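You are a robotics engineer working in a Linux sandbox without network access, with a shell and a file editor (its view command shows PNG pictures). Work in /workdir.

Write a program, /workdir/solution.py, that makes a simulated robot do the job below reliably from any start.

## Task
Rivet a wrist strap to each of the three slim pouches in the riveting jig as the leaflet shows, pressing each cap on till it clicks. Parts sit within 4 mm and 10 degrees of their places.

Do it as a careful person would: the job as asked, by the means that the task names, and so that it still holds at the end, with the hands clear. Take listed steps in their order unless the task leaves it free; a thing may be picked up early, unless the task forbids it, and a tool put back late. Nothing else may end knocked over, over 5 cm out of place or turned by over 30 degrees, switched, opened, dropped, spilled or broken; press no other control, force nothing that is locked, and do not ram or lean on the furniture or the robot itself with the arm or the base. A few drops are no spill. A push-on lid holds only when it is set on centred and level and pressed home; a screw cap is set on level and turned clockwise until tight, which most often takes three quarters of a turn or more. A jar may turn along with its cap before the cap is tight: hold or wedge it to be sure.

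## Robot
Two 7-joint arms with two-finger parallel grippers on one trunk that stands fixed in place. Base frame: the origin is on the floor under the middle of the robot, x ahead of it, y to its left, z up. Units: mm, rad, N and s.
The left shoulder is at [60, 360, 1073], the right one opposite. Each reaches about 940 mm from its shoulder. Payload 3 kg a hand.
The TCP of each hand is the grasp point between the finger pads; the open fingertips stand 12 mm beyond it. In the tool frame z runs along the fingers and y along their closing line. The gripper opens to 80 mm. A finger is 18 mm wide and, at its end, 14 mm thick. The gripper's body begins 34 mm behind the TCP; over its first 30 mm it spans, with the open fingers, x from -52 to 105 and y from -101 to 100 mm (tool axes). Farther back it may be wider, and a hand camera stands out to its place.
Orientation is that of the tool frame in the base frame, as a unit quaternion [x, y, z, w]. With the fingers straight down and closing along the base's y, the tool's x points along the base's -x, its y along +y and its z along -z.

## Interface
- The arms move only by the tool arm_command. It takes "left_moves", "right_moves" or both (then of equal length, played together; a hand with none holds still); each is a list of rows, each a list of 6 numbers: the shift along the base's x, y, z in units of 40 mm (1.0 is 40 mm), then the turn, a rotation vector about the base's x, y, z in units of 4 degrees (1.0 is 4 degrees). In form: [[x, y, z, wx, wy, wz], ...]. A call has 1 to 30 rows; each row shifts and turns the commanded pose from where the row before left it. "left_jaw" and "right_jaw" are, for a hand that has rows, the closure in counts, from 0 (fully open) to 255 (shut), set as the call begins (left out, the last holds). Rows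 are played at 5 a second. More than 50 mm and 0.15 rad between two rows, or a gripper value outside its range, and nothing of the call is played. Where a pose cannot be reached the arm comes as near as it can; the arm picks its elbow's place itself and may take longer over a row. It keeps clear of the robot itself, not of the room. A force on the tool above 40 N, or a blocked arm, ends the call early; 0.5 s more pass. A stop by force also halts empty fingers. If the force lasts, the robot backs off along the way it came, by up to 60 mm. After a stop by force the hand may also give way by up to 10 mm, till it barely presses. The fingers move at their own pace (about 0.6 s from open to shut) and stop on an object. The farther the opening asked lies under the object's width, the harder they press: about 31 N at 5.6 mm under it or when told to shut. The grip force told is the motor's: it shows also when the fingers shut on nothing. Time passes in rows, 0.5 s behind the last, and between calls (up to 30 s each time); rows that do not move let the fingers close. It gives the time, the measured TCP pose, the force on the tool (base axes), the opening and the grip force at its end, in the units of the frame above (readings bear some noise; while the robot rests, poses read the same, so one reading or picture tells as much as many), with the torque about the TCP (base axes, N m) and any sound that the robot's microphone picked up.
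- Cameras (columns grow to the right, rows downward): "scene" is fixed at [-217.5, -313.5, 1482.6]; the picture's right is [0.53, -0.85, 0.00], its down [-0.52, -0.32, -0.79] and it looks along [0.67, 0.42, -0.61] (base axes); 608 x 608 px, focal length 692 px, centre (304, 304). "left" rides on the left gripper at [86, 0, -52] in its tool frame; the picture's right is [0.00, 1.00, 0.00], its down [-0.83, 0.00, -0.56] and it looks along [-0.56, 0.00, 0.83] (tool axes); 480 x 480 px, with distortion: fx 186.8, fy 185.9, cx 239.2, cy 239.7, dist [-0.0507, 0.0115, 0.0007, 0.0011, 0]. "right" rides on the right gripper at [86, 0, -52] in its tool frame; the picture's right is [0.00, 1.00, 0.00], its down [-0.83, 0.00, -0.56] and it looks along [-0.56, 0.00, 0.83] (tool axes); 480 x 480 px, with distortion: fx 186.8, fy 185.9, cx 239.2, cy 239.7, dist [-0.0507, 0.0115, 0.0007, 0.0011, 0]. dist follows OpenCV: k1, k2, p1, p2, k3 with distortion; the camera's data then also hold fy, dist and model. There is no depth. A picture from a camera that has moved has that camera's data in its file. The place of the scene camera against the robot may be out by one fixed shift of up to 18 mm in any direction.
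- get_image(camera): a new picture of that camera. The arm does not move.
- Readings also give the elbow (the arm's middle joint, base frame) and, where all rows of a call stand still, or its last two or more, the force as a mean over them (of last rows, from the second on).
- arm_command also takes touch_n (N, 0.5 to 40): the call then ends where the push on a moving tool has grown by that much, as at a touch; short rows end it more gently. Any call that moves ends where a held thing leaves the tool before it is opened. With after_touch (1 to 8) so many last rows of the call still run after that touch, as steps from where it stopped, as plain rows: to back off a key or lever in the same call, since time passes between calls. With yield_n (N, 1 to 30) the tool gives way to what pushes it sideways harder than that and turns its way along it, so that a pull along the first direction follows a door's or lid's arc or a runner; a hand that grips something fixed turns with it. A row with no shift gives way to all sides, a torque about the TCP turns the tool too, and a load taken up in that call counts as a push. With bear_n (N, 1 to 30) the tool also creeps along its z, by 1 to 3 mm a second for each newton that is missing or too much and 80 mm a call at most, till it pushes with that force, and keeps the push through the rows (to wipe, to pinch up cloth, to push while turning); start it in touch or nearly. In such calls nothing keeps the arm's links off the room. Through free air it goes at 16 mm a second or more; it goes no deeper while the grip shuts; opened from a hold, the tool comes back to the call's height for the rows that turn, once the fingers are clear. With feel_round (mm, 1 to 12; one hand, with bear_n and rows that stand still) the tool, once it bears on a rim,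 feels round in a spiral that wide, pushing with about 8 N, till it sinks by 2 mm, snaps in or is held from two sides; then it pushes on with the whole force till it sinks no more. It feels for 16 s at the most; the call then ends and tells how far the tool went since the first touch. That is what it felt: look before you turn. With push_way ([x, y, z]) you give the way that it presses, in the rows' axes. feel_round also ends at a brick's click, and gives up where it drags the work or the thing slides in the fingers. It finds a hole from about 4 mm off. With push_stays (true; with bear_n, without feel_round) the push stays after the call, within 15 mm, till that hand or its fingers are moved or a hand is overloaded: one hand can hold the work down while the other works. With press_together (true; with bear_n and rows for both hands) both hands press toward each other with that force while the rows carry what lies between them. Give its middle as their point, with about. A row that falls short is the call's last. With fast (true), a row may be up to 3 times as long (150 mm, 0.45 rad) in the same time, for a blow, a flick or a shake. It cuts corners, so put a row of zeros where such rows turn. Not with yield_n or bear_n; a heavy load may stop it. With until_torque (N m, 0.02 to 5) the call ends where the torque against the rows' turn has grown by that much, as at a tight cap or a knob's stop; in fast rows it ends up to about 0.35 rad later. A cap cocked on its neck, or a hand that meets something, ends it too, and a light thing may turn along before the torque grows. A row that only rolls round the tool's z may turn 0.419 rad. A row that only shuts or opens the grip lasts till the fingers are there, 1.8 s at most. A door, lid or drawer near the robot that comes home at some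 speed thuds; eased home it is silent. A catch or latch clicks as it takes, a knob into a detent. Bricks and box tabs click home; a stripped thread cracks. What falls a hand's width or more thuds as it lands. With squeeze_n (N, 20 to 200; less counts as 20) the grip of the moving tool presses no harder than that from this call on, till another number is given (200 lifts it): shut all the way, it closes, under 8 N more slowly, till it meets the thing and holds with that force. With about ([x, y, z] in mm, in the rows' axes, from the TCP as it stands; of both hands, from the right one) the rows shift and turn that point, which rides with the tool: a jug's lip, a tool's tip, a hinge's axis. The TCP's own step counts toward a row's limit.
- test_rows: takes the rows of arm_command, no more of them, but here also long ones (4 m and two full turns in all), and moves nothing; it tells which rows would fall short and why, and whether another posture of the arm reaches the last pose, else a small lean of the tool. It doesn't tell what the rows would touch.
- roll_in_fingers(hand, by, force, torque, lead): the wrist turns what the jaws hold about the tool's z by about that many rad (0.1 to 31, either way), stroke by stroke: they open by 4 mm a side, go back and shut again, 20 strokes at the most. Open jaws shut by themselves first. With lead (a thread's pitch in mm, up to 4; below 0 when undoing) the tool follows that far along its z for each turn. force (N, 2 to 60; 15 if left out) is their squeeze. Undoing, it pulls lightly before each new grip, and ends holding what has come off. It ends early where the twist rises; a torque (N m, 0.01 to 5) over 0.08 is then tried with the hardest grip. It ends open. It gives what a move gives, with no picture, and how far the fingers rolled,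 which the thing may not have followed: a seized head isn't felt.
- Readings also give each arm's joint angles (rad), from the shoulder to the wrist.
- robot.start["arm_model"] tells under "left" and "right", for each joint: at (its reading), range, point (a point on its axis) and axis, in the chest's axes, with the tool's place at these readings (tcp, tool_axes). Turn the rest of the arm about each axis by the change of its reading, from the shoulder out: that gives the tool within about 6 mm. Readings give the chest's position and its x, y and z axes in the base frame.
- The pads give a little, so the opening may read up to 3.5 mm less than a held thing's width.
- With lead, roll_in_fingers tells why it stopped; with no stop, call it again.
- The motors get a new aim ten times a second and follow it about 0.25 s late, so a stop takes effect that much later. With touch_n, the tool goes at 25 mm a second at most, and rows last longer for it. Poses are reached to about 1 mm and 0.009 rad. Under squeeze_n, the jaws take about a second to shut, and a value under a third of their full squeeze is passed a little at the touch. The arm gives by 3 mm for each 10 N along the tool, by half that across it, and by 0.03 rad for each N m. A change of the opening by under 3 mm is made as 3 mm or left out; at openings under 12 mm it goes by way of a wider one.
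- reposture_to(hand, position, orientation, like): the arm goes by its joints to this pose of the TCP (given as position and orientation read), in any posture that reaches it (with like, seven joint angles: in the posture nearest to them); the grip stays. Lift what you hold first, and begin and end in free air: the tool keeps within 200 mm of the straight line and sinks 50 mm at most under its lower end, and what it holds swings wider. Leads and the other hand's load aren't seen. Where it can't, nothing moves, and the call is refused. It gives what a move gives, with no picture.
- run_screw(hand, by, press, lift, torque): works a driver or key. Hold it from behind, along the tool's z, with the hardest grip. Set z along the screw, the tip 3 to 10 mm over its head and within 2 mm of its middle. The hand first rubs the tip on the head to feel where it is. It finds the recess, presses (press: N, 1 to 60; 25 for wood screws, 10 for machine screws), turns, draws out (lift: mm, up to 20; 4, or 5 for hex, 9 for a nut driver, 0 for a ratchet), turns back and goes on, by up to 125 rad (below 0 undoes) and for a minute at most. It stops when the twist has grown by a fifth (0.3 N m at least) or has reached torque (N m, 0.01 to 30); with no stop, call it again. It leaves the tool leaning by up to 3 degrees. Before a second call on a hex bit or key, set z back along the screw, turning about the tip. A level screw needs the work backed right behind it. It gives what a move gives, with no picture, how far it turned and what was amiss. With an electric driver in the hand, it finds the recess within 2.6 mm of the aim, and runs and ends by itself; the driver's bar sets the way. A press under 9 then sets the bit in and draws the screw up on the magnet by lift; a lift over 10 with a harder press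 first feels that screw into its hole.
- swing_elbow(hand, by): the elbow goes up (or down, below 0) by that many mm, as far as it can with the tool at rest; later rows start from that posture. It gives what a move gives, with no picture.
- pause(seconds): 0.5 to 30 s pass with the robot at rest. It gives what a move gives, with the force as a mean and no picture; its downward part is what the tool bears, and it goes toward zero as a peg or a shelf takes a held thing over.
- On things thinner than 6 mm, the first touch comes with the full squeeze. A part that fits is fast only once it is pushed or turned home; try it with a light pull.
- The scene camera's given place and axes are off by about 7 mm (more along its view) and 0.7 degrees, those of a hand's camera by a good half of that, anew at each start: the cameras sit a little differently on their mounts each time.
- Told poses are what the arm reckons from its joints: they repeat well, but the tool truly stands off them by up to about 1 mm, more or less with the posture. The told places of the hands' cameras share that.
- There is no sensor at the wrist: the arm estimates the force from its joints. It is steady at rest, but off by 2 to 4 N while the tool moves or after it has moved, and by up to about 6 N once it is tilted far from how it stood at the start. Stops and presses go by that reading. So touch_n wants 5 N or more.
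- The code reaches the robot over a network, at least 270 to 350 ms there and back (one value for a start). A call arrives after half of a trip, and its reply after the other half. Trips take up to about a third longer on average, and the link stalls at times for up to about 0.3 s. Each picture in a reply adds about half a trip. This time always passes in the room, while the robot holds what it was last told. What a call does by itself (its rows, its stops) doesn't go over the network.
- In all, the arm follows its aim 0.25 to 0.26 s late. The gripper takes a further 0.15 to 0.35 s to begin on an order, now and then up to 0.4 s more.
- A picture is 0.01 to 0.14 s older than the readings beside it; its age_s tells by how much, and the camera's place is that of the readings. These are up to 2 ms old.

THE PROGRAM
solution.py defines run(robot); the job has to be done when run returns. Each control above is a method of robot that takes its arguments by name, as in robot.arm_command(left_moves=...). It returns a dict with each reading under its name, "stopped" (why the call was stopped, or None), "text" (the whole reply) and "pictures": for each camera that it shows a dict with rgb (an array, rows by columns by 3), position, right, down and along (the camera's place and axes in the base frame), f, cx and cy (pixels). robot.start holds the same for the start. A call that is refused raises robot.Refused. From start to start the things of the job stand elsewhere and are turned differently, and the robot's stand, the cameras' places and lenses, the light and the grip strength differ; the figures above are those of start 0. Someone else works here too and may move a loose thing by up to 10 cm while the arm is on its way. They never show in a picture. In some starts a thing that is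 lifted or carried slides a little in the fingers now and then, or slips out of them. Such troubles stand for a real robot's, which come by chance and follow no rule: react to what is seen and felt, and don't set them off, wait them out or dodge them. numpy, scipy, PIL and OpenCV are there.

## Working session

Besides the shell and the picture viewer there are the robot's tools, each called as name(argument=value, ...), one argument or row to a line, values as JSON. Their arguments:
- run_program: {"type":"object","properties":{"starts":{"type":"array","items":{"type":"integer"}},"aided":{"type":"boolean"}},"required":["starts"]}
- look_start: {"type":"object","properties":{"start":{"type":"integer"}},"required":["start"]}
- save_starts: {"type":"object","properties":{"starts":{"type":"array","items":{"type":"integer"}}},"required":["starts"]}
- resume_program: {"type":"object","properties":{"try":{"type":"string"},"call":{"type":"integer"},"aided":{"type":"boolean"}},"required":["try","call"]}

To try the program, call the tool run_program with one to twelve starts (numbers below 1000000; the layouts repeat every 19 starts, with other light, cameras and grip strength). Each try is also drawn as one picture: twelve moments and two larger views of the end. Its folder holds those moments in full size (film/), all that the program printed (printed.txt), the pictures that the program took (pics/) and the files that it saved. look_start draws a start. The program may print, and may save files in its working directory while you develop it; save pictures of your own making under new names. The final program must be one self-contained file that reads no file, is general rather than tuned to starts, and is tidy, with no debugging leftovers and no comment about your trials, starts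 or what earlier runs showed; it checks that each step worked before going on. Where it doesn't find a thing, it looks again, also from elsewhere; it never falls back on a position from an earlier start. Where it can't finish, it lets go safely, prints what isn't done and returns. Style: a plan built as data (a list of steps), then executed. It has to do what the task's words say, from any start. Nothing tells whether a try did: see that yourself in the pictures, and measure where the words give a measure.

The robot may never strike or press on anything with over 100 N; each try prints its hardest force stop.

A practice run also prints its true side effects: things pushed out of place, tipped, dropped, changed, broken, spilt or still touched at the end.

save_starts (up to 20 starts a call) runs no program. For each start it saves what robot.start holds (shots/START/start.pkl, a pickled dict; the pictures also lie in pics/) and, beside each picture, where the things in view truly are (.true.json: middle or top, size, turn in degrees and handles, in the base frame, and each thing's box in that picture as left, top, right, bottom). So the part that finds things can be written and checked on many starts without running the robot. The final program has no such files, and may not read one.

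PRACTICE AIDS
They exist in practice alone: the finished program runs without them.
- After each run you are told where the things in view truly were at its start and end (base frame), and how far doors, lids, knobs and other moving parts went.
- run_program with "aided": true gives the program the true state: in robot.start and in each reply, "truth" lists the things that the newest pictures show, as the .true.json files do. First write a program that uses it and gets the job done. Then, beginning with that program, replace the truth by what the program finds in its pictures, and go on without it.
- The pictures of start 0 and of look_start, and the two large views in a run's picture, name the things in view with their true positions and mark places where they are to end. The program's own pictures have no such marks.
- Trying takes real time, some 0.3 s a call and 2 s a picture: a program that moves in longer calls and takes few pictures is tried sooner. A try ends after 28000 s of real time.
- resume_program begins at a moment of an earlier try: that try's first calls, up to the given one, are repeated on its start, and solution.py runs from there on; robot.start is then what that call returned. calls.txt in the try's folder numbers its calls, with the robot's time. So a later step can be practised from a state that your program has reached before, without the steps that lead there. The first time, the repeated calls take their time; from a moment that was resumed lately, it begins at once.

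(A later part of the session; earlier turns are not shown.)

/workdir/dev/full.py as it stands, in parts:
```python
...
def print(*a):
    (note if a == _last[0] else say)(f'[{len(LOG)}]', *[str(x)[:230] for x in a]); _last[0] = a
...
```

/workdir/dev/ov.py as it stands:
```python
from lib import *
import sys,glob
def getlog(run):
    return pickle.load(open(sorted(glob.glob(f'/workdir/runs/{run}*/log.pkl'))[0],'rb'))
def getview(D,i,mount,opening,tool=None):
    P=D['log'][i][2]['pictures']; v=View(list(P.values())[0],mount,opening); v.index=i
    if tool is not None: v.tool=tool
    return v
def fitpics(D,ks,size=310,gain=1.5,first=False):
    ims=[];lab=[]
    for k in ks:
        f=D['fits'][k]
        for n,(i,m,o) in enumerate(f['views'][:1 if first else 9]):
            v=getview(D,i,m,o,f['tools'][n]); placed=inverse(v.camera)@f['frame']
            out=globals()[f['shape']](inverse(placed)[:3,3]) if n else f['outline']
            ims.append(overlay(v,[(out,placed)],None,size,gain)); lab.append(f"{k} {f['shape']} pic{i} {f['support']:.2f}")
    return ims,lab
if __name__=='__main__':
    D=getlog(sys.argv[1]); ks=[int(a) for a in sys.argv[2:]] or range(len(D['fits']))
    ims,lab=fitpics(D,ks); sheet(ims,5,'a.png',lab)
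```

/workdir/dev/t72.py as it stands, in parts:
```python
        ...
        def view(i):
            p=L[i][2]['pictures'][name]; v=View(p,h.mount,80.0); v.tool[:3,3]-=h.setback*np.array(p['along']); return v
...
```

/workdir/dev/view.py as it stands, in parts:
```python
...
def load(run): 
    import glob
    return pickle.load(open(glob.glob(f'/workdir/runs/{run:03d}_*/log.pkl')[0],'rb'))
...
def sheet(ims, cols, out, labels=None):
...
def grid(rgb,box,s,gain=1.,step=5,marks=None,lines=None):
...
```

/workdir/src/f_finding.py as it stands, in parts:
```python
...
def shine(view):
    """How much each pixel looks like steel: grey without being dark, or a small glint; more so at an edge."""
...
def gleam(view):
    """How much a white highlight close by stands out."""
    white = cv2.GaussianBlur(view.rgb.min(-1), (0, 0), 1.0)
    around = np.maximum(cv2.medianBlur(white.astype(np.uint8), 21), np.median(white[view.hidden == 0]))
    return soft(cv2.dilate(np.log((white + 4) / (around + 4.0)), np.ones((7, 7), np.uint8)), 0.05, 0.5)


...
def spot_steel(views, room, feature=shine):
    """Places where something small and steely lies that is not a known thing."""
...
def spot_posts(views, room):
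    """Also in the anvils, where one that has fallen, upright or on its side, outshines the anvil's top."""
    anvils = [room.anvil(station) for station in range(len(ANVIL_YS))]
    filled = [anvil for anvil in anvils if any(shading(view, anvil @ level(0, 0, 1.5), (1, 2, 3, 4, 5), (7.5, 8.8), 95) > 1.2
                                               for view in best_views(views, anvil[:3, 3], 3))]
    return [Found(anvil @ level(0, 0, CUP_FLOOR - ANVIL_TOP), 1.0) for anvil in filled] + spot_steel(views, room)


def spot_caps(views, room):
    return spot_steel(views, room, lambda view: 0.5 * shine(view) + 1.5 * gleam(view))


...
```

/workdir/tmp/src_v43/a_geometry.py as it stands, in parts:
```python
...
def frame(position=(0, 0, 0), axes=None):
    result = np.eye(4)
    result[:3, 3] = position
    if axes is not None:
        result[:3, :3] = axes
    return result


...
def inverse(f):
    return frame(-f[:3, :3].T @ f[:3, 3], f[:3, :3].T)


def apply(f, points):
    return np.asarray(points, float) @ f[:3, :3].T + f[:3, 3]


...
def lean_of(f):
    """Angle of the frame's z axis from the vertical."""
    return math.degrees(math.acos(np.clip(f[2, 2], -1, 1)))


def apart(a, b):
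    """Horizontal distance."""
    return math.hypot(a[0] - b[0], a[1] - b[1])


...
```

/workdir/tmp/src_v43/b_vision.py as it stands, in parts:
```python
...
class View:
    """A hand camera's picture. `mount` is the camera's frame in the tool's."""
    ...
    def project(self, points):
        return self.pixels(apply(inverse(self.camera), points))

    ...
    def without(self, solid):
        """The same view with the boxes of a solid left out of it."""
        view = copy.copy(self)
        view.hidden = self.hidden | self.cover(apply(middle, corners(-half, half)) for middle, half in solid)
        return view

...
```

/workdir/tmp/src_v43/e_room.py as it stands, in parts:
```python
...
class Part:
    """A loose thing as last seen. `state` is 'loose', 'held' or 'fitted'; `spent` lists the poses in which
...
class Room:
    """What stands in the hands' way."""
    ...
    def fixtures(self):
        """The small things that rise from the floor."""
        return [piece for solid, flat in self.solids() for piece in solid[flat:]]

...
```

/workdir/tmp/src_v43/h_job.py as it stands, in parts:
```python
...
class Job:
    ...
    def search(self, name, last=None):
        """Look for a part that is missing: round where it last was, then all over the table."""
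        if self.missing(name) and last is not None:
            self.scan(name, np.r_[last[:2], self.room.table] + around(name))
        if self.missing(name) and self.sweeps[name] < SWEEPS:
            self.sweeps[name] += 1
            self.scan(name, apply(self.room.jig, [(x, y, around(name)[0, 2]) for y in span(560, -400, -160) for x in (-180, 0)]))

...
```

```bash
cd /workdir && for s in 10 14 12 16 18; do echo "#### $s"; grep -v "^  fit\|^  #" runs/045_start$s/notes.txt | awk '/post let go/{n++} {a[NR]=$0; if(/post let go/) last=NR; if (/post let go/ && n==2) second=NR} END{for(i=(second?second:last);i<=NR;i++) print a[i]}' | cut -c1-150 | head -24; done; echo; grep -v "^  fit" runs/045_start16/notes.txt | sed -n '/post let go 59/,/fitted 137/p' | cut -c1-200 | head -70
```

```text
#### 10
post let go 151 ([536.0, 177.0, 754.0], 109) [519. 165. 757.]
== fit it (call 151)
examined post [395.2  -12.9  740.13] -> [391.47 -15.82 740.13] 0 0 0.05283252223719789
examined post [ 598.58 -188.9   749.13] -> [ 592.21 -182.7   749.13] 0 0 0.09201548012464097
examined post [498.17 398.62 762.13] -> [492.04 394.05 762.13] 0 0 0.15911733938575798
examined post [536.77 176.8  750.13] -> [533.91 183.44 756.37] 105 109 0.7502354960741922
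slide post [533.91 183.44 756.91] False
grip post [ 415.77 -227.4   740.13] right Grip(pose=array([ 420.77, -227.4 ,  757.13,    0.  ,    0.  ]), opening=20, width=3.4, grade=0)
height post -0.2 off [-0.08  0.37] right
fitted 204 ([520.0, 165.0, 764.0], 0)
== drop a post (call 204)
examined post [393.72 -15.91 740.13] -> [391.68 -14.42 740.13] 0 0 0.05011284758646615
examined post [452.05 624.89 740.13] -> [451.96 625.03 740.13] 0 0 -0.04598361969668332
examined post [ 446.97 -168.64  740.13] -> [ 444.65 -168.84  740.13] 0 0 0.1519786794771895
examined post [423.14 404.24 762.13] -> [429.73 402.3  762.13] 0 0 0.16846302971580437
examined post [440.57 519.83 762.13] -> [433.18 522.13 757.13] 0 0 0.3030978179110363
[267] drop a post: no post can be got at
== drop a post (call 267)
examined post [393.72 -15.91 740.13] -> [392.31 -15.88 740.13] 0 0 0.04306573212020446
examined post [453.55 624.9  740.13] -> [451.85 623.77 740.13] 0 0 -0.04453960725118877
examined post [ 448.47 -168.64  740.13] -> [ 445.87 -168.39  740.13] 0 0 0.1411254631706258
examined post [440.57 519.83 762.13] -> [433.07 522.15 757.13] 0 0 0.33138591382410065
examined post [424.64 404.25 762.13] -> [430.61 403.18 762.13] 0 0 0.17108177980117203
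[331] drop a post: no post can be got at
#### 14
post let go 113 ([450.0, 104.0, 754.0], 109) [419. 116. 757.]
== fit it (call 113)
examined post [295.79 -61.71 739.83] -> [295.67 -64.66 739.83] 0 0 0.09515638567349181
examined post [451.3  102.25 749.83] -> [457.17 103.38 756.54] 0 109 0.7866190889514828
grip post [457.17 103.38 756.59] left Grip(pose=array([453.57, 103.66, 765.57,  -4.53, -28.  ]), opening=24, width=11.0, grade=1)
examined post [315.29 113.51 739.83] -> [316.1  107.9  739.83] 0 0 0.7954461720672134
grip post [316.1  107.9  739.83] left Grip(pose=array([321.1 , 107.9 , 756.83,   0.  ,   0.  ]), opening=20, width=3.4, grade=0)
height post -0.2 off [ 0.2  -0.14] left
fitted 164 ([420.0, 115.0, 764.0], 0)
== drop a post (call 164)
grip post [ 645.09 -183.7   739.83] right Grip(pose=array([ 640.99, -217.7 ,  756.11,    0.  ,  -20.  ]), opening=80.0, width=3.4, grade=1)
examined post [518.05 -91.94 739.83] -> [519.77 -90.34 739.83] 0 0 0.7701596986089712
grip post [519.77 -90.34 739.83] right Grip(pose=array([524.77, -90.34, 756.83,   0.  ,   0.  ]), opening=20, width=3.4, grade=0)
post let go 190 ([443.0, 30.0, 754.0], 109) [420.  21. 757.]
== fit it (call 190)
examined post [ 276.69 -195.27  739.83] -> [ 282.95 -189.47  739.83] 0 0 0.24811621373845996
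examined post [467.12 327.3  761.83] -> [461.34 333.42 761.83] 0 0 0.3081585422562235
examined post [426.64 321.18 761.83] -> [421.65 316.15 761.83] 0 0 0.10960230344396843
examined post [295.8  -63.21 739.83] -> [296.36 -65.23 739.83] 0 0 0.09203677081209666
examined post [470.04 354.31 761.83] -> [463.82 360.69 761.83] 0 0 0.18615092348094556
examined post [295.8  -64.71 739.83] -> [293.72 -66.12 739.83] 0 0 0.050737952577771285
examined post [326.87 575.88 761.83] -> [325.5  581.59 761.83] 0 0 0.29468636543940196
examined post [323.77 610.37 761.83] -> [328.79 613.66 761.83] 0 0 0.3017326179999287
examined post [395.14 319.59 761.83] -> [389.53 318.1  761.83] 0 0 0.18118538355809663
#### 12
post let go 91 ([477.0, 217.0, 762.0], 95) [469. 215. 757.]
== fit it (call 91)
examined post [469.2  214.94 756.93] -> [466.61 215.01 763.85] -165 109 0.5790933144124016
grip post [466.61 215.01 763.85] left Grip(pose=array([ 470.15,  215.72,  772.82, -168.63,  -28.  ]), opening=24, width=11.0, grade=1)
examined post [365.01 215.4  740.13] -> [364.32 213.83 740.13] 0 0 0.7888523917666089
grip post [364.32 213.83 740.13] left Grip(pose=array([369.32, 213.83, 757.13,   0.  ,   0.  ]), opening=20, width=3.4, grade=0)
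height post -0.6 off [-0.28  0.28] left
fitted 138 ([470.0, 215.0, 764.0], 0)
== drop a post (call 138)
grip post [ 408.32 -228.76  740.13] right Grip(pose=array([ 413.32, -228.76,  757.13,    0.  ,    0.  ]), opening=20, width=3.4, grade=0)
post let go 147 ([484.0, 144.0, 754.0], 109) [469. 120. 757.]
== fit it (call 147)
examined post [344.95  34.98 740.13] -> [345.25  33.67 740.13] 0 0 0.07993205527185637
examined post [346.41 -82.02 740.13] -> [350.13 -84.21 740.13] 0 0 0.21105362772651315
examined post [537.07 454.92 762.13] -> [530.41 448.74 762.13] 0 0 0.12615750401404718
examined post [583.57 429.41 762.13] -> [578.9  424.99 740.13] 0 0 0.27427269409595956
examined post [ 455.9  -119.55  764.63] -> [ 456.63 -116.17  768.01] -165 34 0.21012111
examined post [344.95  34.98 740.13] -> [343.96  35.11 740.13] 0 0 0.05958633707147121
examined post [403.64 673.96 740.13] -> [402.52 674.28 740.13] 0 0 -0.02053475867260901
examined post [646.65 717.39 762.13] -> [645.64 716.22 762.13] 0 0 0.22077859552320558
examined post [304.41 -85.01 740.13] -> [297.98 -87.3  740.13] 0 0 0.3869232226157222
examined post [ 395.89 -152.54  740.13] -> [ 403.51 -145.01  749.13] 0 0 0.18386619703606236
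examined post [403.64 673.96 740.13] -> [403.66 673.99 740.13] 0 0 -0.0423447675317255
examined post [304.41 -85.01 740.13] -> [298.12 -87.07 740.13] 0 0 0.3063455455454078
#### 16
post let go 163 ([438.0, 189.0, 754.0], 109) [419. 215. 757.]
== fit it (call 163)
examined post [360.22 420.23 757.18] -> [355.44 416.15 752.68] 0 0 0.27918704584283194
examined post [295.58  37.5  740.18] -> [292.12  34.25 740.18] 0 0 0.09589810859917526
examined post [384.48 -74.68 749.18] -> [376.77 -62.21 764.68] 0 0 0.22102952972491471
examined post [370.84 -34.23 749.18] -> [376.3  -40.75 749.18] 0 0 0.17782483200796498
examined post [360.23 417.23 740.18] -> [360.3  419.11 740.18] 0 0 0.2582610138707826
examined post [357.   481.72 740.18] -> [362.88 477.82 744.11] -90 37 0.2423961
examined post [351.81 675.21 740.18] -> [351.5  674.19 740.18] 0 0 0.005469679996131113
examined post [294.09  34.5  740.18] -> [295.07  33.49 740.18] 0 0 0.13257695240658307
examined post [682.4  929.88 740.18] -> [682.4  929.88 740.18] 0 0 0
examined post [358.58 459.23 757.18] -> [364.16 460.03 762.18] 0 0 0.30028096670260673
examined post [ 287.08 -102.03  740.18] -> [ 280.8  -103.81  740.18] 0 0 0.3073011995949539
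examined post [564.44 357.96 750.18] -> [562.17 362.53 750.18] 0 0 0.37462314200955216
slide post [496.02 424.81 746.96] False
examined post [294.09  34.5  740.18] -> [300.17  27.86 740.18] 0 0 0.12526424336080766
examined post [353.31 673.71 740.18] -> [352.45 673.89 740.18] 0 0 -0.007569186762620736
examined post [682.4  929.88 740.18] -> [682.4  929.88 740.18] 0 0 0
examined post [358.58 459.23 757.18] -> [365.09 462.31 757.18] 0 0 0.3071778023179207
examined post [567.44 357.97 750.18] -> [562.37 362.03 750.18] 0 0 0.35718367094613884
calls 331 pictures 130 sim None real 578
ABORT too many calls
#### 18
post let go 143 ([523.0, 284.0, 754.0], 109) [519. 264. 757.]
== fit it (call 143)
examined post [452.97 529.77 740.37] -> [454.96 516.07 757.37] 0 0 0.19352124578076016
examined post [395.41  85.65 740.37] -> [393.07  83.37 740.37] 0 0 0.0697958248890205
examined post [522.48 286.91 750.37] -> [515.05 287.86 757.54] 150 109 0.668599487928053
slide post [515.05 287.86 757.14] False
grip post [731.45 -27.28 740.37] right Grip(pose=array([715.63, -20.04, 754.94,  35.  , -20.  ]), opening=50, width=3.4, grade=1)
examined post [621.76  60.9  740.37] -> [622.55  62.99 740.37] 0 0 0.8012323976468726
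grip post [622.55  62.99 740.37] left Grip(pose=array([626.38,  66.2 , 757.37,  40.  ,   0.  ]), opening=20, width=3.4, grade=0)
height post -0.8 off [0.35 0.16] left
fitted 200 ([520.0, 265.0, 764.0], 0)
== drop a post (call 200)
examined post [395.41  84.15 740.37] -> [391.94  84.26 740.37] 0 0 0.07858520952857147
examined post [454.06 724.77 740.37] -> [452.06 724.15 740.37] 0 0 -0.03458726012493531
examined post [508.31 607.89 762.37] -> [514.46 601.34 762.37] 0 0 0.14683366054020996
examined post [783.53 978.97 740.37] -> [783.53 978.97 740.37] 0 0 0
examined post [ 428.84 -118.28  740.37] -> [ 435.91 -112.56  749.37] 0 0 0.21965480209826996
[255] drop a post: no post can be got at
== drop a post (call 255)
examined post [393.91  84.14 740.37] -> [392.31  84.25 740.37] 0 0 0.07984371109366963
examined post [454.06 724.77 740.37] -> [452.24 724.96 740.37] 0 0 -0.02117157270710736
examined post [783.53 978.97 740.37] -> [783.53 978.97 740.37] 0 0 0
examined post [508.31 607.89 762.37] -> [514.77 601.77 762.37] 0 0 0.14127743930733033
examined post [361.23 -70.43 740.37] -> [367.57 -71.32 740.37] 0 0 0.24369382876342752

post let go 59 ([420.0, 301.0, 762.0], 96) [419. 310. 757.]
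== fit it (call 59)
  #59 t=126.5 l [396.5, 371.3, 857.1] F [1.0, -1.3, -2.1] w 80.1 {'left_jaw': 0}  
  #61 t=129.1 l [330.3, 560.5, 1000.8] F [1.6, 0.5, -1.4] w 80.1   
  #62 t=135.0 l [330.2, 560.1, 1000.5] F [1.3, -2.7, -0.6] w 80.1 {'hand': 'left', 'like': [-0.64, -0.6, 0.0, 2.8, 0.0, 0.9, -0.64], 'position': [330.3, 560.5, 1000.8], 'orientation': [0.0, 1.0, -0.00
  #63 t=137.5 l [397.0, 251.0, 859.2] F [0.5, 1.3, 0.9] w 80.1 {'left_jaw': 0}  
  #65 t=139.5 l [497.3, 252.6, 858.2] F [-1.0, -0.3, -0.5] w 80.1 {'left_jaw': 0}  
  #67 t=141.5 l [496.1, 371.7, 858.2] F [0.2, -2.4, -0.6] w 80.1 {'left_jaw': 0}  
  #69 t=145.3 l [491.1, 309.4, 809.9] F [-0.6, 0.0, -2.0] w 30.1 {'left_jaw': 159}  
  #71 t=147.9 l [431.2, 321.8, 809.9] F [1.8, 0.0, -0.6] w 30.1 {'left_jaw': 159}  
  #73 t=151.7 l [431.3, 299.8, 809.9] F [-0.2, 2.3, 0.5] w 30.1 {'left_jaw': 159}  
examined post [418.81 309.94 756.98] -> [420.1  309.03 763.16] 90 109 0.6806730366420733
grip post [420.1  309.03 763.16] left Grip(pose=array([420.22, 304.53, 772.2 , -88.49,  45.  ]), opening=24, width=11.0, grade=1)
  #75 t=155.8 l [420.9, 304.0, 794.4] F [-0.5, -1.3, 1.7] w 24.1 {'left_jaw': 178}  
  #77 t=158.3 l [419.5, 303.2, 771.0] F [-1.0, -0.6, 1.8] w 24.1 {'touch_n': 8}  
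  #78 t=159.8 l [420.3, 300.3, 774.4] F [-1.6, -2.3, 1.9] w 3.1 {'left_jaw': 255} stopped in row 2 (left hand): the force on the tool passed its limit at 40 N (the readings are from after the stop); t
  #79 t=161.7 l [420.4, 300.1, 774.4] F [-0.9, -2.6, 0.2] w 23.8 {'left_jaw': 178}  
  #80 t=162.7 l [420.1, 303.6, 794.2] F [-0.9, 0.4, -1.6] w 23.8   
  #81 t=166.4 l [491.4, 303.9, 809.5] F [-1.6, 0.4, 0.1] w 29.7 {'left_jaw': 159}  
  #83 t=169.0 l [431.6, 315.1, 808.5] F [0.7, -0.8, 0.3] w 29.7 {'left_jaw': 159}  
  #85 t=172.8 l [431.4, 291.9, 809.4] F [0.1, 1.7, 0.6] w 29.7 {'left_jaw': 159}  
examined post [419.54 303.87 756.42] -> [419.08 314.58 763.17] 90 109 0.7670493790886055
[87] fit it: the fingers did not get the post
== fit it (call 87)
grip post [419.08 314.58 763.17] right Grip(pose=array([419.22, 310.98, 772.14,  92.22, -28.  ]), opening=24, width=11.0, grade=1)
  #87 t=176.6 l [330.3, 560.0, 999.4] F [2.5, -1.8, -0.5] w 29.7   
  #88 t=179.7 r [445.2, -123.7, 897.3] F [0.0, 1.9, -0.7] w 24.1 {'right_jaw': 178}  
  #89 t=182.6 r [420.2, 310.8, 796.1] F [-0.1, 1.5, 0.1] w 24.1 {'right_jaw': 178}  
  #91 t=185.2 r [420.2, 312.2, 771.6] F [-1.6, 1.2, 1.5] w 24.1 {'touch_n': 8}  
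  #92 t=187.2 r [420.0, 311.9, 771.5] F [-1.6, 1.1, 1.6] w 20.6 {'right_jaw': 255}  
  #93 t=188.6 r [419.6, 309.5, 792.2] F [1.2, -1.2, -23.0] w 20.6   
  #94 t=189.3 r [420.5, 312.0, 795.9] F [2.9, 1.4, 0.6] w 0.0  stopped in row 1 (right hand): the held thing left the tool; the commanded pose is now the measured one 
[95] fit it: the right arm did not arrive (stopped in row 1 (right hand): the held thing left the tool; the commanded pose is now the measured one)
== fit it (call 95)
  #95 t=192.4 r [445.4, -124.5, 897.9] F [0.4, 1.5, -0.5] w 0.0   
  #96 t=195.5 r [329.2, -559.4, 1000.4] F [2.2, 2.5, -0.8] w 0.0   
  #97 t=198.3 l [397.2, 372.5, 857.4] F [-0.3, -1.6, 0.8] w 80.1 {'left_jaw': 0}  
  #99 t=200.4 l [397.3, 250.9, 858.2] F [-2.0, 2.2, 0.5] w 80.1 {'left_jaw': 0}  
  #101 t=202.4 l [496.6, 251.7, 857.7] F [-1.7, -0.4, 0.4] w 80.1 {'left_jaw': 0}  
  #103 t=205.2 l [497.4, 370.0, 858.3] F [0.3, -0.7, -0.9] w 80.1 {'left_jaw': 0}  
  #105 t=208.7 l [577.8, 678.6, 814.0] F [-1.6, -1.4, 0.0] w 29.7 {'left_jaw': 159}  
  #107 t=211.3 l [518.6, 690.3, 814.9] F [1.7, 1.1, -0.1] w 29.7 {'left_jaw': 159}  
  #109 t=215.9 l [516.8, 668.4, 815.2] F [1.2, -1.0, 0.4] w 29.7 {'left_jaw': 159}  
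examined post [506.3  678.76 762.18] -> [500.49 684.82 762.18] 0 0 0.042781149775994516
  #111 t=219.0 l [608.4, 725.2, 793.0] F [-0.8, 1.0, 2.2] w 29.7 {'left_jaw': 159}  
  #113 t=221.7 l [548.1, 737.6, 793.0] F [-0.5, 1.3, -0.2] w 29.7 {'left_jaw': 159}  
  #115 t=225.5 l [547.7, 714.4, 792.7] F [-0.2, 1.8, 0.8] w 29.7 {'left_jaw': 159}  
examined post [536.13 725.36 740.18] -> [530.44 730.58 740.18] 0 0 0.24219759224429013
  #117 t=231.3 l [490.0, 492.7, 793.1] F [1.1, 2.5, -1.3] w 29.7 {'left_jaw': 159}  
  #119 t=234.1 l [445.6, 457.3, 792.9] F [0.4, 0.7, 0.1] w 29.7 {'left_jaw': 159}  
  #120 t=236.1 l [505.0, 422.0, 792.7] F [1.3, 0.3, -1.8] w 29.7 {'left_jaw': 159}  
  #122 t=238.8 l [472.7, 405.3, 792.6] F [0.2, 3.4, -0.3] w 29.7 {'left_jaw': 159}  
examined post [489.21 422.19 740.18] -> [496.02 424.81 746.27] 30 109 0.7771042599479379
grip post [ 554.09 -169.58  740.18] left Grip(pose=array([ 559.09, -169.58,  757.18,    0.  ,    0.  ]), opening=20, width=3.4, grade=0)
  #124 t=244.1 l [560.3, -170.2, 792.1] F [1.5, -1.1, -0.3] w 19.9 {'left_jaw': 191}  
  #126 t=247.1 l [559.6, -169.4, 757.0] F [0.9, 0.1, 0.7] w 19.9 {'touch_n': 8}  
  #127 t=249.1 l [559.8, -169.5, 756.8] F [0.8, -0.3, -0.1] w 3.1 {'left_jaw': 255}  
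  #128 t=250.6 l [560.1, -169.5, 796.6] F [0.0, 0.7, -0.7] w 3.1   
  #129 t=256.5 l [424.9, 310.4, 795.9] F [0.5, 0.1, -1.3] w 3.1   
  #131 t=258.3 l [424.9, 310.5, 784.3] F [1.4, -0.5, 1.0] w 3.1   
  #132 t=259.7 l [424.8, 310.4, 778.2] F [0.0, 1.0, 1.4] w 3.1   
  #133 t=261.8 l [425.2, 310.2, 773.4] F [1.2, 0.8, 1.0] w 3.1 {'touch_n': 5} stopped in row 6 (left hand): the force on the tool changed by as much as was asked; the commanded pose now lies on the ro
height post 0.3 off [0.09 0.32] left
  #134 t=263.6 l [425.2, 310.1, 773.4] F [1.4, 0.9, 1.1] w 22.0 {'left_jaw': 185}  
  #135 t=265.3 l [425.0, 310.5, 797.9] F [-0.8, -0.4, -1.0] w 22.0   
fitted 137 ([420.0, 310.0, 764.0], 0)
```

```bash
cd /workdir/dev && cat > ps.py <<'EOF'
from ov import *
import view as V, re
def scan_views(D,first,count=4):
    mounts={}
    for f in D['fits']:
        for (i,m,o),t in zip(f['views'],f['tools']):
            P=D['log'][i][2]['pictures']; v=View(list(P.values())[0],m,o)
            mounts.setdefault(list(P)[0],[]).append((i,m,t@inverse(v.tool)))
    vs=[]
    for i in range(first,len(D['log'])):
        name,args,rep=D['log'][i]
        if name!='get_image': continue
        cam=list(rep['pictures'])[0]
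        _,m,corr=min(mounts[cam],key=lambda im:abs(im[0]-i)); v=getview(D,i,m,80); v.tool=corr@v.tool; vs.append(v)
        if len(vs)==count: return vs
def room_at(D,call):
    S=[r for r in D['rooms'] if r['call']<=call][-1]; room=Room(S['jig']); room.board=S['board']
    for k,f,s in S['parts']:
        p=Part(k,f); p.state=s
        if s!='held': room.parts.append(p)
    return room
def drops(pattern='045_*'):
    for d in sorted(glob.glob('/workdir/runs/'+pattern)):
        notes=open(d+'/notes.txt').read(); D=None
        for m in re.finditer(r'^post let go (\d+) \(\[(.*?)\], (\d+)\)',notes,re.M):
            D=D or pickle.load(open(d+'/log.pkl','rb')); call=int(m[1])
            yield d.split('/')[-1],call,np.array(m[2].split(','),float),int(m[3]),scan_views(D,call),room_at(D,call)
if __name__=='__main__':
    ims=[];lab=[];S=[]
    for run,call,p,tilt,vs,room in drops():
        sp=spot_posts(vs,room); rank=[(k,round(s.support,2)) for k,s in enumerate(sp) if apart(s.frame[:3,3],p)<12]
        print(run,call,p,tilt,rank,len(sp),[round(s.support,2) for s in sp[:4]])
        if not rank:
            for v in vs:
                u=v.project(p[None])[0]; r=int(35*v.focal[0]/apply(inverse(v.camera),p)[2]); w=v.without(room.fixtures())
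                rgb=v.rgb.copy(); e=cv2.morphologyEx(w.hidden,cv2.MORPH_GRADIENT,np.array([[0,1],[1,1]],np.uint8))>0; rgb[e]=0.6*rgb[e]+(100,0,0)
                ims.append(V.grid(rgb,(int(u[0]-r),int(u[1]-r),int(u[0]+r),int(u[1]+r)),250/(2*r),1.2,0,[])); lab.append(f'{run} {call}')
    sheet(ims,4,'a.png',lab)
EOF
python ps.py
```

```text
045_start10 90 [542. 266. 754.] 109 [(1, 0.33)] 12 [0.34, 0.33, 0.27, 0.26]
045_start10 151 [536. 177. 754.] 109 [(4, 0.35)] 13 [1.0, 0.47, 0.38, 0.37]
045_start12 61 [470. 310. 764.] 0 [(0, 1.0)] 9 [1.0, 0.27, 0.24, 0.23]
045_start12 91 [477. 217. 762.] 95 [(0, 1.0)] 14 [1.0, 1.0, 0.4, 0.4]
045_start12 147 [484. 144. 754.] 109 [] 14 [1.0, 1.0, 0.39, 0.31]
045_start14 55 [416. 190. 754.] 109 [(0, 0.29)] 6 [0.29, 0.28, 0.25, 0.22]
045_start14 113 [450. 104. 754.] 109 [(2, 0.33)] 13 [1.0, 0.42, 0.33, 0.28]
045_start14 190 [443.  30. 754.] 109 [] 14 [1.0, 1.0, 0.59, 0.39]
045_start16 59 [420. 301. 762.] 96 [(0, 1.0)] 6 [1.0, 0.25, 0.24, 0.24]
045_start16 163 [438. 189. 754.] 109 [] 13 [1.0, 0.36, 0.35, 0.35]
045_start18 76 [541. 346. 754.] 109 [(1, 0.28)] 8 [0.34, 0.28, 0.28, 0.26]
045_start18 143 [523. 284. 754.] 109 [(3, 0.43)] 13 [1.0, 0.47, 0.44, 0.43]
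045_start2 64 [413. 187. 754.] 109 [(0, 0.49)] 12 [0.49, 0.38, 0.33, 0.33]
045_start2 142 [445.  54. 754.] 109 [(2, 0.42)] 13 [1.0, 0.48, 0.42, 0.41]
045_start2 218 [452. -20. 754.] 109 [(3, 0.35)] 10 [1.0, 1.0, 0.36, 0.35]
045_start4 64 [429. 139. 754.] 109 [(0, 0.38)] 4 [0.38, 0.32, 0.29, 0.22]
045_start4 118 [448.  57. 754.] 109 [(2, 0.4)] 13 [1.0, 0.4, 0.4, 0.28]
045_start4 216 [421. -30. 765.] 45 [(0, 1.0)] 12 [1.0, 1.0, 1.0, 0.37]
045_start7 54 [531. 132. 754.] 109 [(4, 0.23)] 10 [0.38, 0.34, 0.28, 0.24]
045_start7 159 [476.  67. 762.] 96 [(0, 1.0)] 14 [1.0, 1.0, 0.48, 0.43]
045_start7 228 [492. -22. 754.] 109 [(5, 0.29)] 14 [1.0, 1.0, 0.44, 0.43]
```

View /workdir/tmp/a.png

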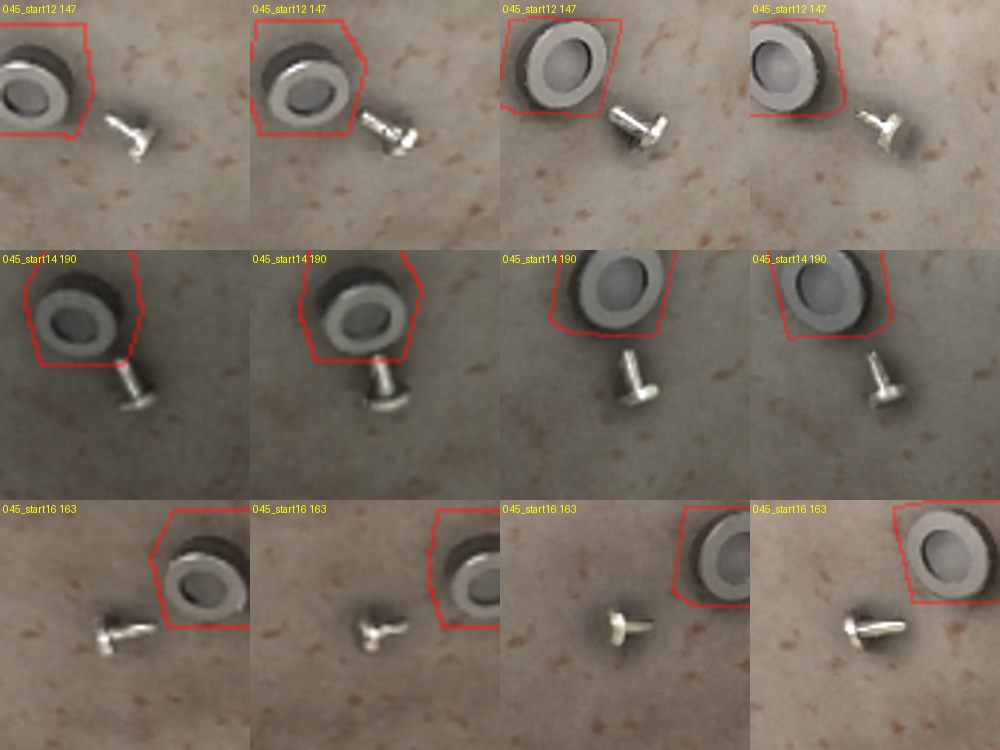

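```bash
cd /workdir/dev && cat > t132.py <<'EOF'
from ps import *
from multiprocessing import Pool
def glint(view):
    white = cv2.GaussianBlur(view.rgb.min(-1), (0, 0), 0.8)
    around = np.maximum(cv2.medianBlur(white.astype(np.uint8), 21), np.median(white[view.hidden == 0]))
    return np.log((white + 4) / (around + 4.0))
F={'shine':shine,'cap':lambda v:0.5*shine(v)+1.5*gleam(v),'mix':lambda v:shine(v)+gleam(v),'mix2':lambda v:shine(v)+0.5*gleam(v),'gleam':lambda v:2*gleam(v)}
S=[s for s in drops() if s[3]==109]
def one(k):
    run,call,p,tilt,vs,room=S[k]; out=[]
    for name,f in F.items():
        sp=spot_steel(vs,room,f); rank=[(k,s.support,apart(s.frame[:3,3],p)) for k,s in enumerate(sp) if apart(s.frame[:3,3],p)<12]
        out.append(f"{name} "+(f"{rank[0][0]}:{rank[0][1]:.2f} d{rank[0][2]:.0f}" if rank else '---------')+f"/{len(sp)}")
    return f"{run} {call} "+' | '.join(out)
with Pool(2) as P: print('\n'.join(P.map(one,range(len(S)))))
EOF
python t132.py; ls ../tmp/*.pkl; ls *.py | tr '\n' ' '; grep -l spot_steel *.py; grep -l spot_posts *.py
```

```text
045_start10 90 shine 1:0.33 d1/12 | cap 0:0.97 d1/1 | mix 0:0.88 d1/12 | mix2 0:0.61 d1/12 | gleam 0:1.03 d1/4
045_start10 151 shine 3:0.35 d1/12 | cap 0:0.91 d3/2 | mix 0:0.79 d1/12 | mix2 0:0.54 d1/12 | gleam 0:0.82 d4/6
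045_start12 147 shine ---------/12 | cap 0:0.80 d3/1 | mix 0:0.68 d3/10 | mix2 0:0.45 d3/11 | gleam 0:0.85 d3/4
045_start14 55 shine 0:0.29 d2/6 | cap 0:0.73 d1/3 | mix 0:0.78 d3/7 | mix2 0:0.52 d3/5 | gleam 0:0.64 d4/6
045_start14 113 shine 1:0.33 d2/12 | cap 0:0.95 d1/3 | mix 0:0.86 d1/12 | mix2 0:0.59 d1/12 | gleam 0:1.01 d1/7
045_start14 190 shine ---------/12 | cap 0:0.75 d2/1 | mix 0:0.65 d4/12 | mix2 0:0.43 d4/12 | gleam 0:0.87 d2/4
045_start16 163 shine ---------/12 | cap 0:0.80 d3/2 | mix 0:0.65 d1/12 | mix2 0:0.44 d1/12 | gleam 0:0.94 d3/7
045_start18 76 shine 1:0.28 d2/8 | cap 0:1.08 d1/1 | mix 0:0.96 d1/7 | mix2 0:0.62 d1/8 | gleam 0:1.13 d2/6
045_start18 143 shine 2:0.43 d3/12 | cap 0:0.72 d2/2 | mix 0:0.83 d2/11 | mix2 0:0.63 d2/12 | gleam 0:0.46 d4/7
045_start2 64 shine 0:0.49 d2/12 | cap 0:1.01 d2/1 | mix 0:1.00 d2/12 | mix2 0:0.75 d2/12 | gleam 0:1.00 d3/5
045_start2 142 shine 1:0.42 d3/12 | cap 0:1.10 d2/3 | mix 0:1.02 d2/9 | mix2 0:0.72 d2/11 | gleam 0:1.17 d2/7
045_start2 218 shine 1:0.35 d2/8 | cap 0:0.88 d2/1 | mix 0:0.84 d2/5 | mix2 0:0.59 d2/6 | gleam 0:0.92 d0/5
045_start4 64 shine 0:0.38 d1/4 | cap 0:0.99 d2/2 | mix 0:0.94 d1/5 | mix2 0:0.68 d1/5 | gleam 0:1.01 d2/8
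045_start4 118 shine 1:0.40 d2/12 | cap 0:1.12 d1/3 | mix 0:1.05 d1/11 | mix2 0:0.74 d1/12 | gleam 0:1.18 d1/7
045_start7 54 shine 4:0.23 d6/10 | cap 0:0.81 d5/1 | mix 0:0.64 d5/7 | mix2 0:0.43 d5/10 | gleam 0:0.99 d5/5
045_start7 228 shine 3:0.29 d3/12 | cap 0:1.04 d1/2 | mix 0:0.92 d3/10 | mix2 0:0.61 d3/12 | gleam 0:1.15 d1/5
../tmp/caps3.pkl
../tmp/caps32.pkl
../tmp/moves.pkl
../tmp/postrows.pkl
../tmp/posts.pkl
../tmp/postset.pkl
../tmp/r112.pkl
../tmp/t123.pkl
../tmp/t125.pkl
../tmp/t126.pkl
base.py caps.py cl.py cs.py data.py dl.py drops.py dv.py dv2.py e1.py e2.py e3.py e30.py e31.py e32.py e33.py e4.py e40.py e41.py e50.py e51.py e52.py e53.py e54.py e55.py e56.py e57.py e58.py ed.py ed24.py ed25.py ed26.py ed27.py ends.py ex.py final.py flip.py full.py geo.py inject.py lay.py lib.py misgrip.py mkcaps.py mkcaps2.py mkcaps3.py mkdrops.py mkres.py mkset.py ov.py posts.py pouches.py ps.py rec.py resume.py s1.py s2.py sv.py t1.py t10.py t100.py t101.py t102.py t103.py t104.py t105.py t106.py t107.py t108.py t109.py t11.py t110.py t111.py t112.py t113.py t114.py t115.py t116.py t117.py t118.py t119.py t12.py t120.py t121.py t122.py t123.py t124.py t125.py t126.py t127.py t128.py t129.py t13.py t130.py t131.py t132.py t14.py t15.py t16.py t17.py t18.py t19.py t2.py t20.py t21.py t22.py t23.py t24.py t25.py t26.py t27.py t28.py t29.py t3.py t30.py t31.py t32.py t33.py t34.py t35.py t36.py t37.py t38.py t39.py t4.py t40.py t41.py t42.py t43.py t44.py t45.py t46.py t47.py t48.py t49.py t5.py t50.py t51.py t52.py t6.py t60.py t61.py t62.py t63.py t64.py t65.py t66.py t67.py t68.py t69.py t7.py t70.py t71.py t72.py t73.py t74.py t75.py t76.py t77.py t78.py t79.py t8.py t80.py t81.py t82.py t83.py t84.py t85.py t86.py t87.py t9.py t90.py t91.py t92.py t93.py t94.py t95.py t96.py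 t97.py t98.py t99.py tr.py tr2.py view.py x1.py x2.py x3.py x4.py xc.py e52.py
ed24.py
t10.py
t132.py
t16.py
t17.py
t34.py
t35.py
t36.py
t38.py
t66.py
t79.py
e52.py
ps.py
t131.py
```

```bash
cd /workdir/dev && cat > t133.py <<'EOF'
from ps import *
from multiprocessing import Pool
def one(d):
    try: D=pickle.load(open(d+'/log.pkl','rb'))
    except Exception: return ''
    notes=open(d+'/notes.txt').read(); m=re.search(r'== find the posts, tabs and caps \(call (\d+)\)',notes)
    call=int(m[1]); vs=scan_views(D,call,5)
    m=re.search(r'== (?:set a post|drop).*? \(call (\d+)\)',notes); room=room_at(D,int(m[1]))
    posts=[p for p in room.parts if p.kind=='post']; room.parts=[p for p in room.parts if p.kind!='post']
    out=[]
    for name,sp in (('shine',spot_steel(vs,room)),('gleam',spot_caps(vs,room))):
        def tag(s):
            ds=[(apart(s.frame[:3,3],apply(p.frame,(0,0,4))),lean_of(p.frame)) for p in posts]; dd,l=min(ds)
            return f"{s.support:.2f}"+(f"{'U' if l<10 else 'L'}{dd:.0f}" if dd<12 else '')
        out.append(name+' '+' '.join(tag(s) for s in sp[:6]))
    return d.split('/')[-1]+f' {len(posts)} '+' | '.join(out)
with Pool(2) as P: print('\n'.join(P.map(one,sorted(glob.glob('/workdir/runs/04[345]_*')))))
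EOF
python t133.py
```

```text
043_start148 3 shine 0.91U0 0.72U1 0.40L0 0.32 0.31 0.27 | gleam 1.05U2 0.34U2 0.32 0.32 0.32 0.30L4
043_start149 3 shine 0.93U1 0.89U1 0.64U2 0.36 0.33 0.30 | gleam 1.08U1 0.85U0 0.37U1 0.31 0.31 0.30
043_start150 3 shine 0.86U1 0.84U2 0.53L4 0.41 0.35 0.31 | gleam 0.96U2 0.87L4 0.80U1
043_start151 3 shine 0.91U1 0.75U2 0.47U1 0.36 0.31 0.31 | gleam 0.80U2 0.79U1 0.64U1 0.32 0.28 0.27
043_start152 3 shine 0.94U1 0.83U1 0.53U1 0.45 0.32 0.25 | gleam 0.98U2 0.95U1 0.93U0 0.32 0.30 0.29
043_start153 3 shine 0.94U0 0.73U2 0.61U2 0.43 0.39 0.39 | gleam 1.01U1 0.91U2 0.26U1 0.26 0.25 0.23
043_start154 3 shine 0.76U2 0.64U1 0.50L3 0.37 0.25 | gleam 0.84L3 0.82U2 0.43U1 0.31 0.31 0.30
043_start155 3 shine 0.89U0 0.73U1 0.69U1 0.45 0.31 0.28 | gleam 1.28U1 0.88U0 0.34U3 0.23
043_start156 3 shine 0.96U0 0.75U1 0.52L3 0.36 0.32 0.25 | gleam 1.27L3 1.25U0 1.15U1 0.27 0.27 0.27
043_start157 3 shine 0.94U1 0.83U1 0.52L4 0.41 0.32 0.31 | gleam 1.15L3 1.11U1 0.88U1 0.27 0.26 0.22
043_start158 3 shine 0.85U2 0.78U2 0.63U1 0.49 0.36 0.34 | gleam 0.75U2 0.53U2 0.33U1
043_start159 3 shine 0.77U1 0.76U1 0.62U1 0.29 0.29 0.27 | gleam 0.86U1 0.81U1 0.76U1
044_start0 3 shine 0.94U1 0.81U1 0.55U0 0.44 0.40 0.28 | gleam 1.24U1 0.96U2 0.78U1 0.31 0.30 0.29
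044_start1 3 shine 0.99U0 0.80U2 0.71U1 0.40 0.37 0.32 | gleam 0.71U2 0.63U1 0.54U1 0.25 0.23
044_start10 3 shine 0.97U1 0.87U1 0.42 0.41 0.37 0.36U3 | gleam 1.00U1 0.59U1 0.46U2
044_start14 3 shine 0.86U0 0.76U1 0.65U1 0.44 0.30 0.28 | gleam 1.28U0 0.72U1 0.44U1 0.28 0.28 0.27
044_start149 3 shine 0.91U1 0.86U0 0.69U0 0.29 0.28 0.28 | gleam 1.20U1 0.62U0 0.38U2 0.32 0.31 0.30
044_start3 3 shine 0.86U0 0.74U1 0.66U0 0.34 0.32 0.25 | gleam 1.21U0 0.99U1 0.85U0
044_start4 3 shine 0.85U0 0.50U1 0.46L4 0.46 0.36 0.33 | gleam 1.30U0 1.24L2 0.45U2 0.29 0.29 0.27
044_start9 3 shine 1.00U0 0.92U1 0.53U1 0.38 0.31 0.30 | gleam 1.62U2 1.06U2 0.32 0.29 0.28 0.27U1
045_start10 3 shine 0.97U0 0.89U1 0.42 0.39 0.35 0.34 | gleam 1.06U1 0.70U0 0.24U3
045_start12 3 shine 0.86U1 0.82U1 0.73U1 0.41 0.38 0.36 | gleam 1.01U1 0.90U1 0.70U2 0.31 0.27 0.25
045_start14 3 shine 0.86U1 0.74U1 0.69U1 0.44 0.30 0.28 | gleam 1.14U0 0.88U1 0.45U1 0.29 0.28 0.25
045_start16 3 shine 0.93U1 0.84U2 0.74U2 0.33 0.30 0.26 | gleam 1.32U1 0.67U2 0.64U2 0.31 0.31 0.30
045_start18 3 shine 0.87U1 0.68U1 0.51U2 0.40 0.32 0.28 | gleam 0.86U2 0.78U1 0.32 0.29 0.28 0.21
045_start2 3 shine 0.75U1 0.54U1 0.51L4 0.34 0.24 0.23 | gleam 1.07L3 0.82U1 0.75U1 0.30 0.29 0.29
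045_start4 3 shine 0.93U0 0.64U0 0.41L5 0.41 0.33 0.31 | gleam 1.55U0 1.28L4 1.03U2 0.31 0.28 0.27
045_start7 3 shine 0.94U2 0.90U0 0.68U1 0.42 0.27 0.26 | gleam 0.87U1 0.87U1 0.83U1 0.21
```

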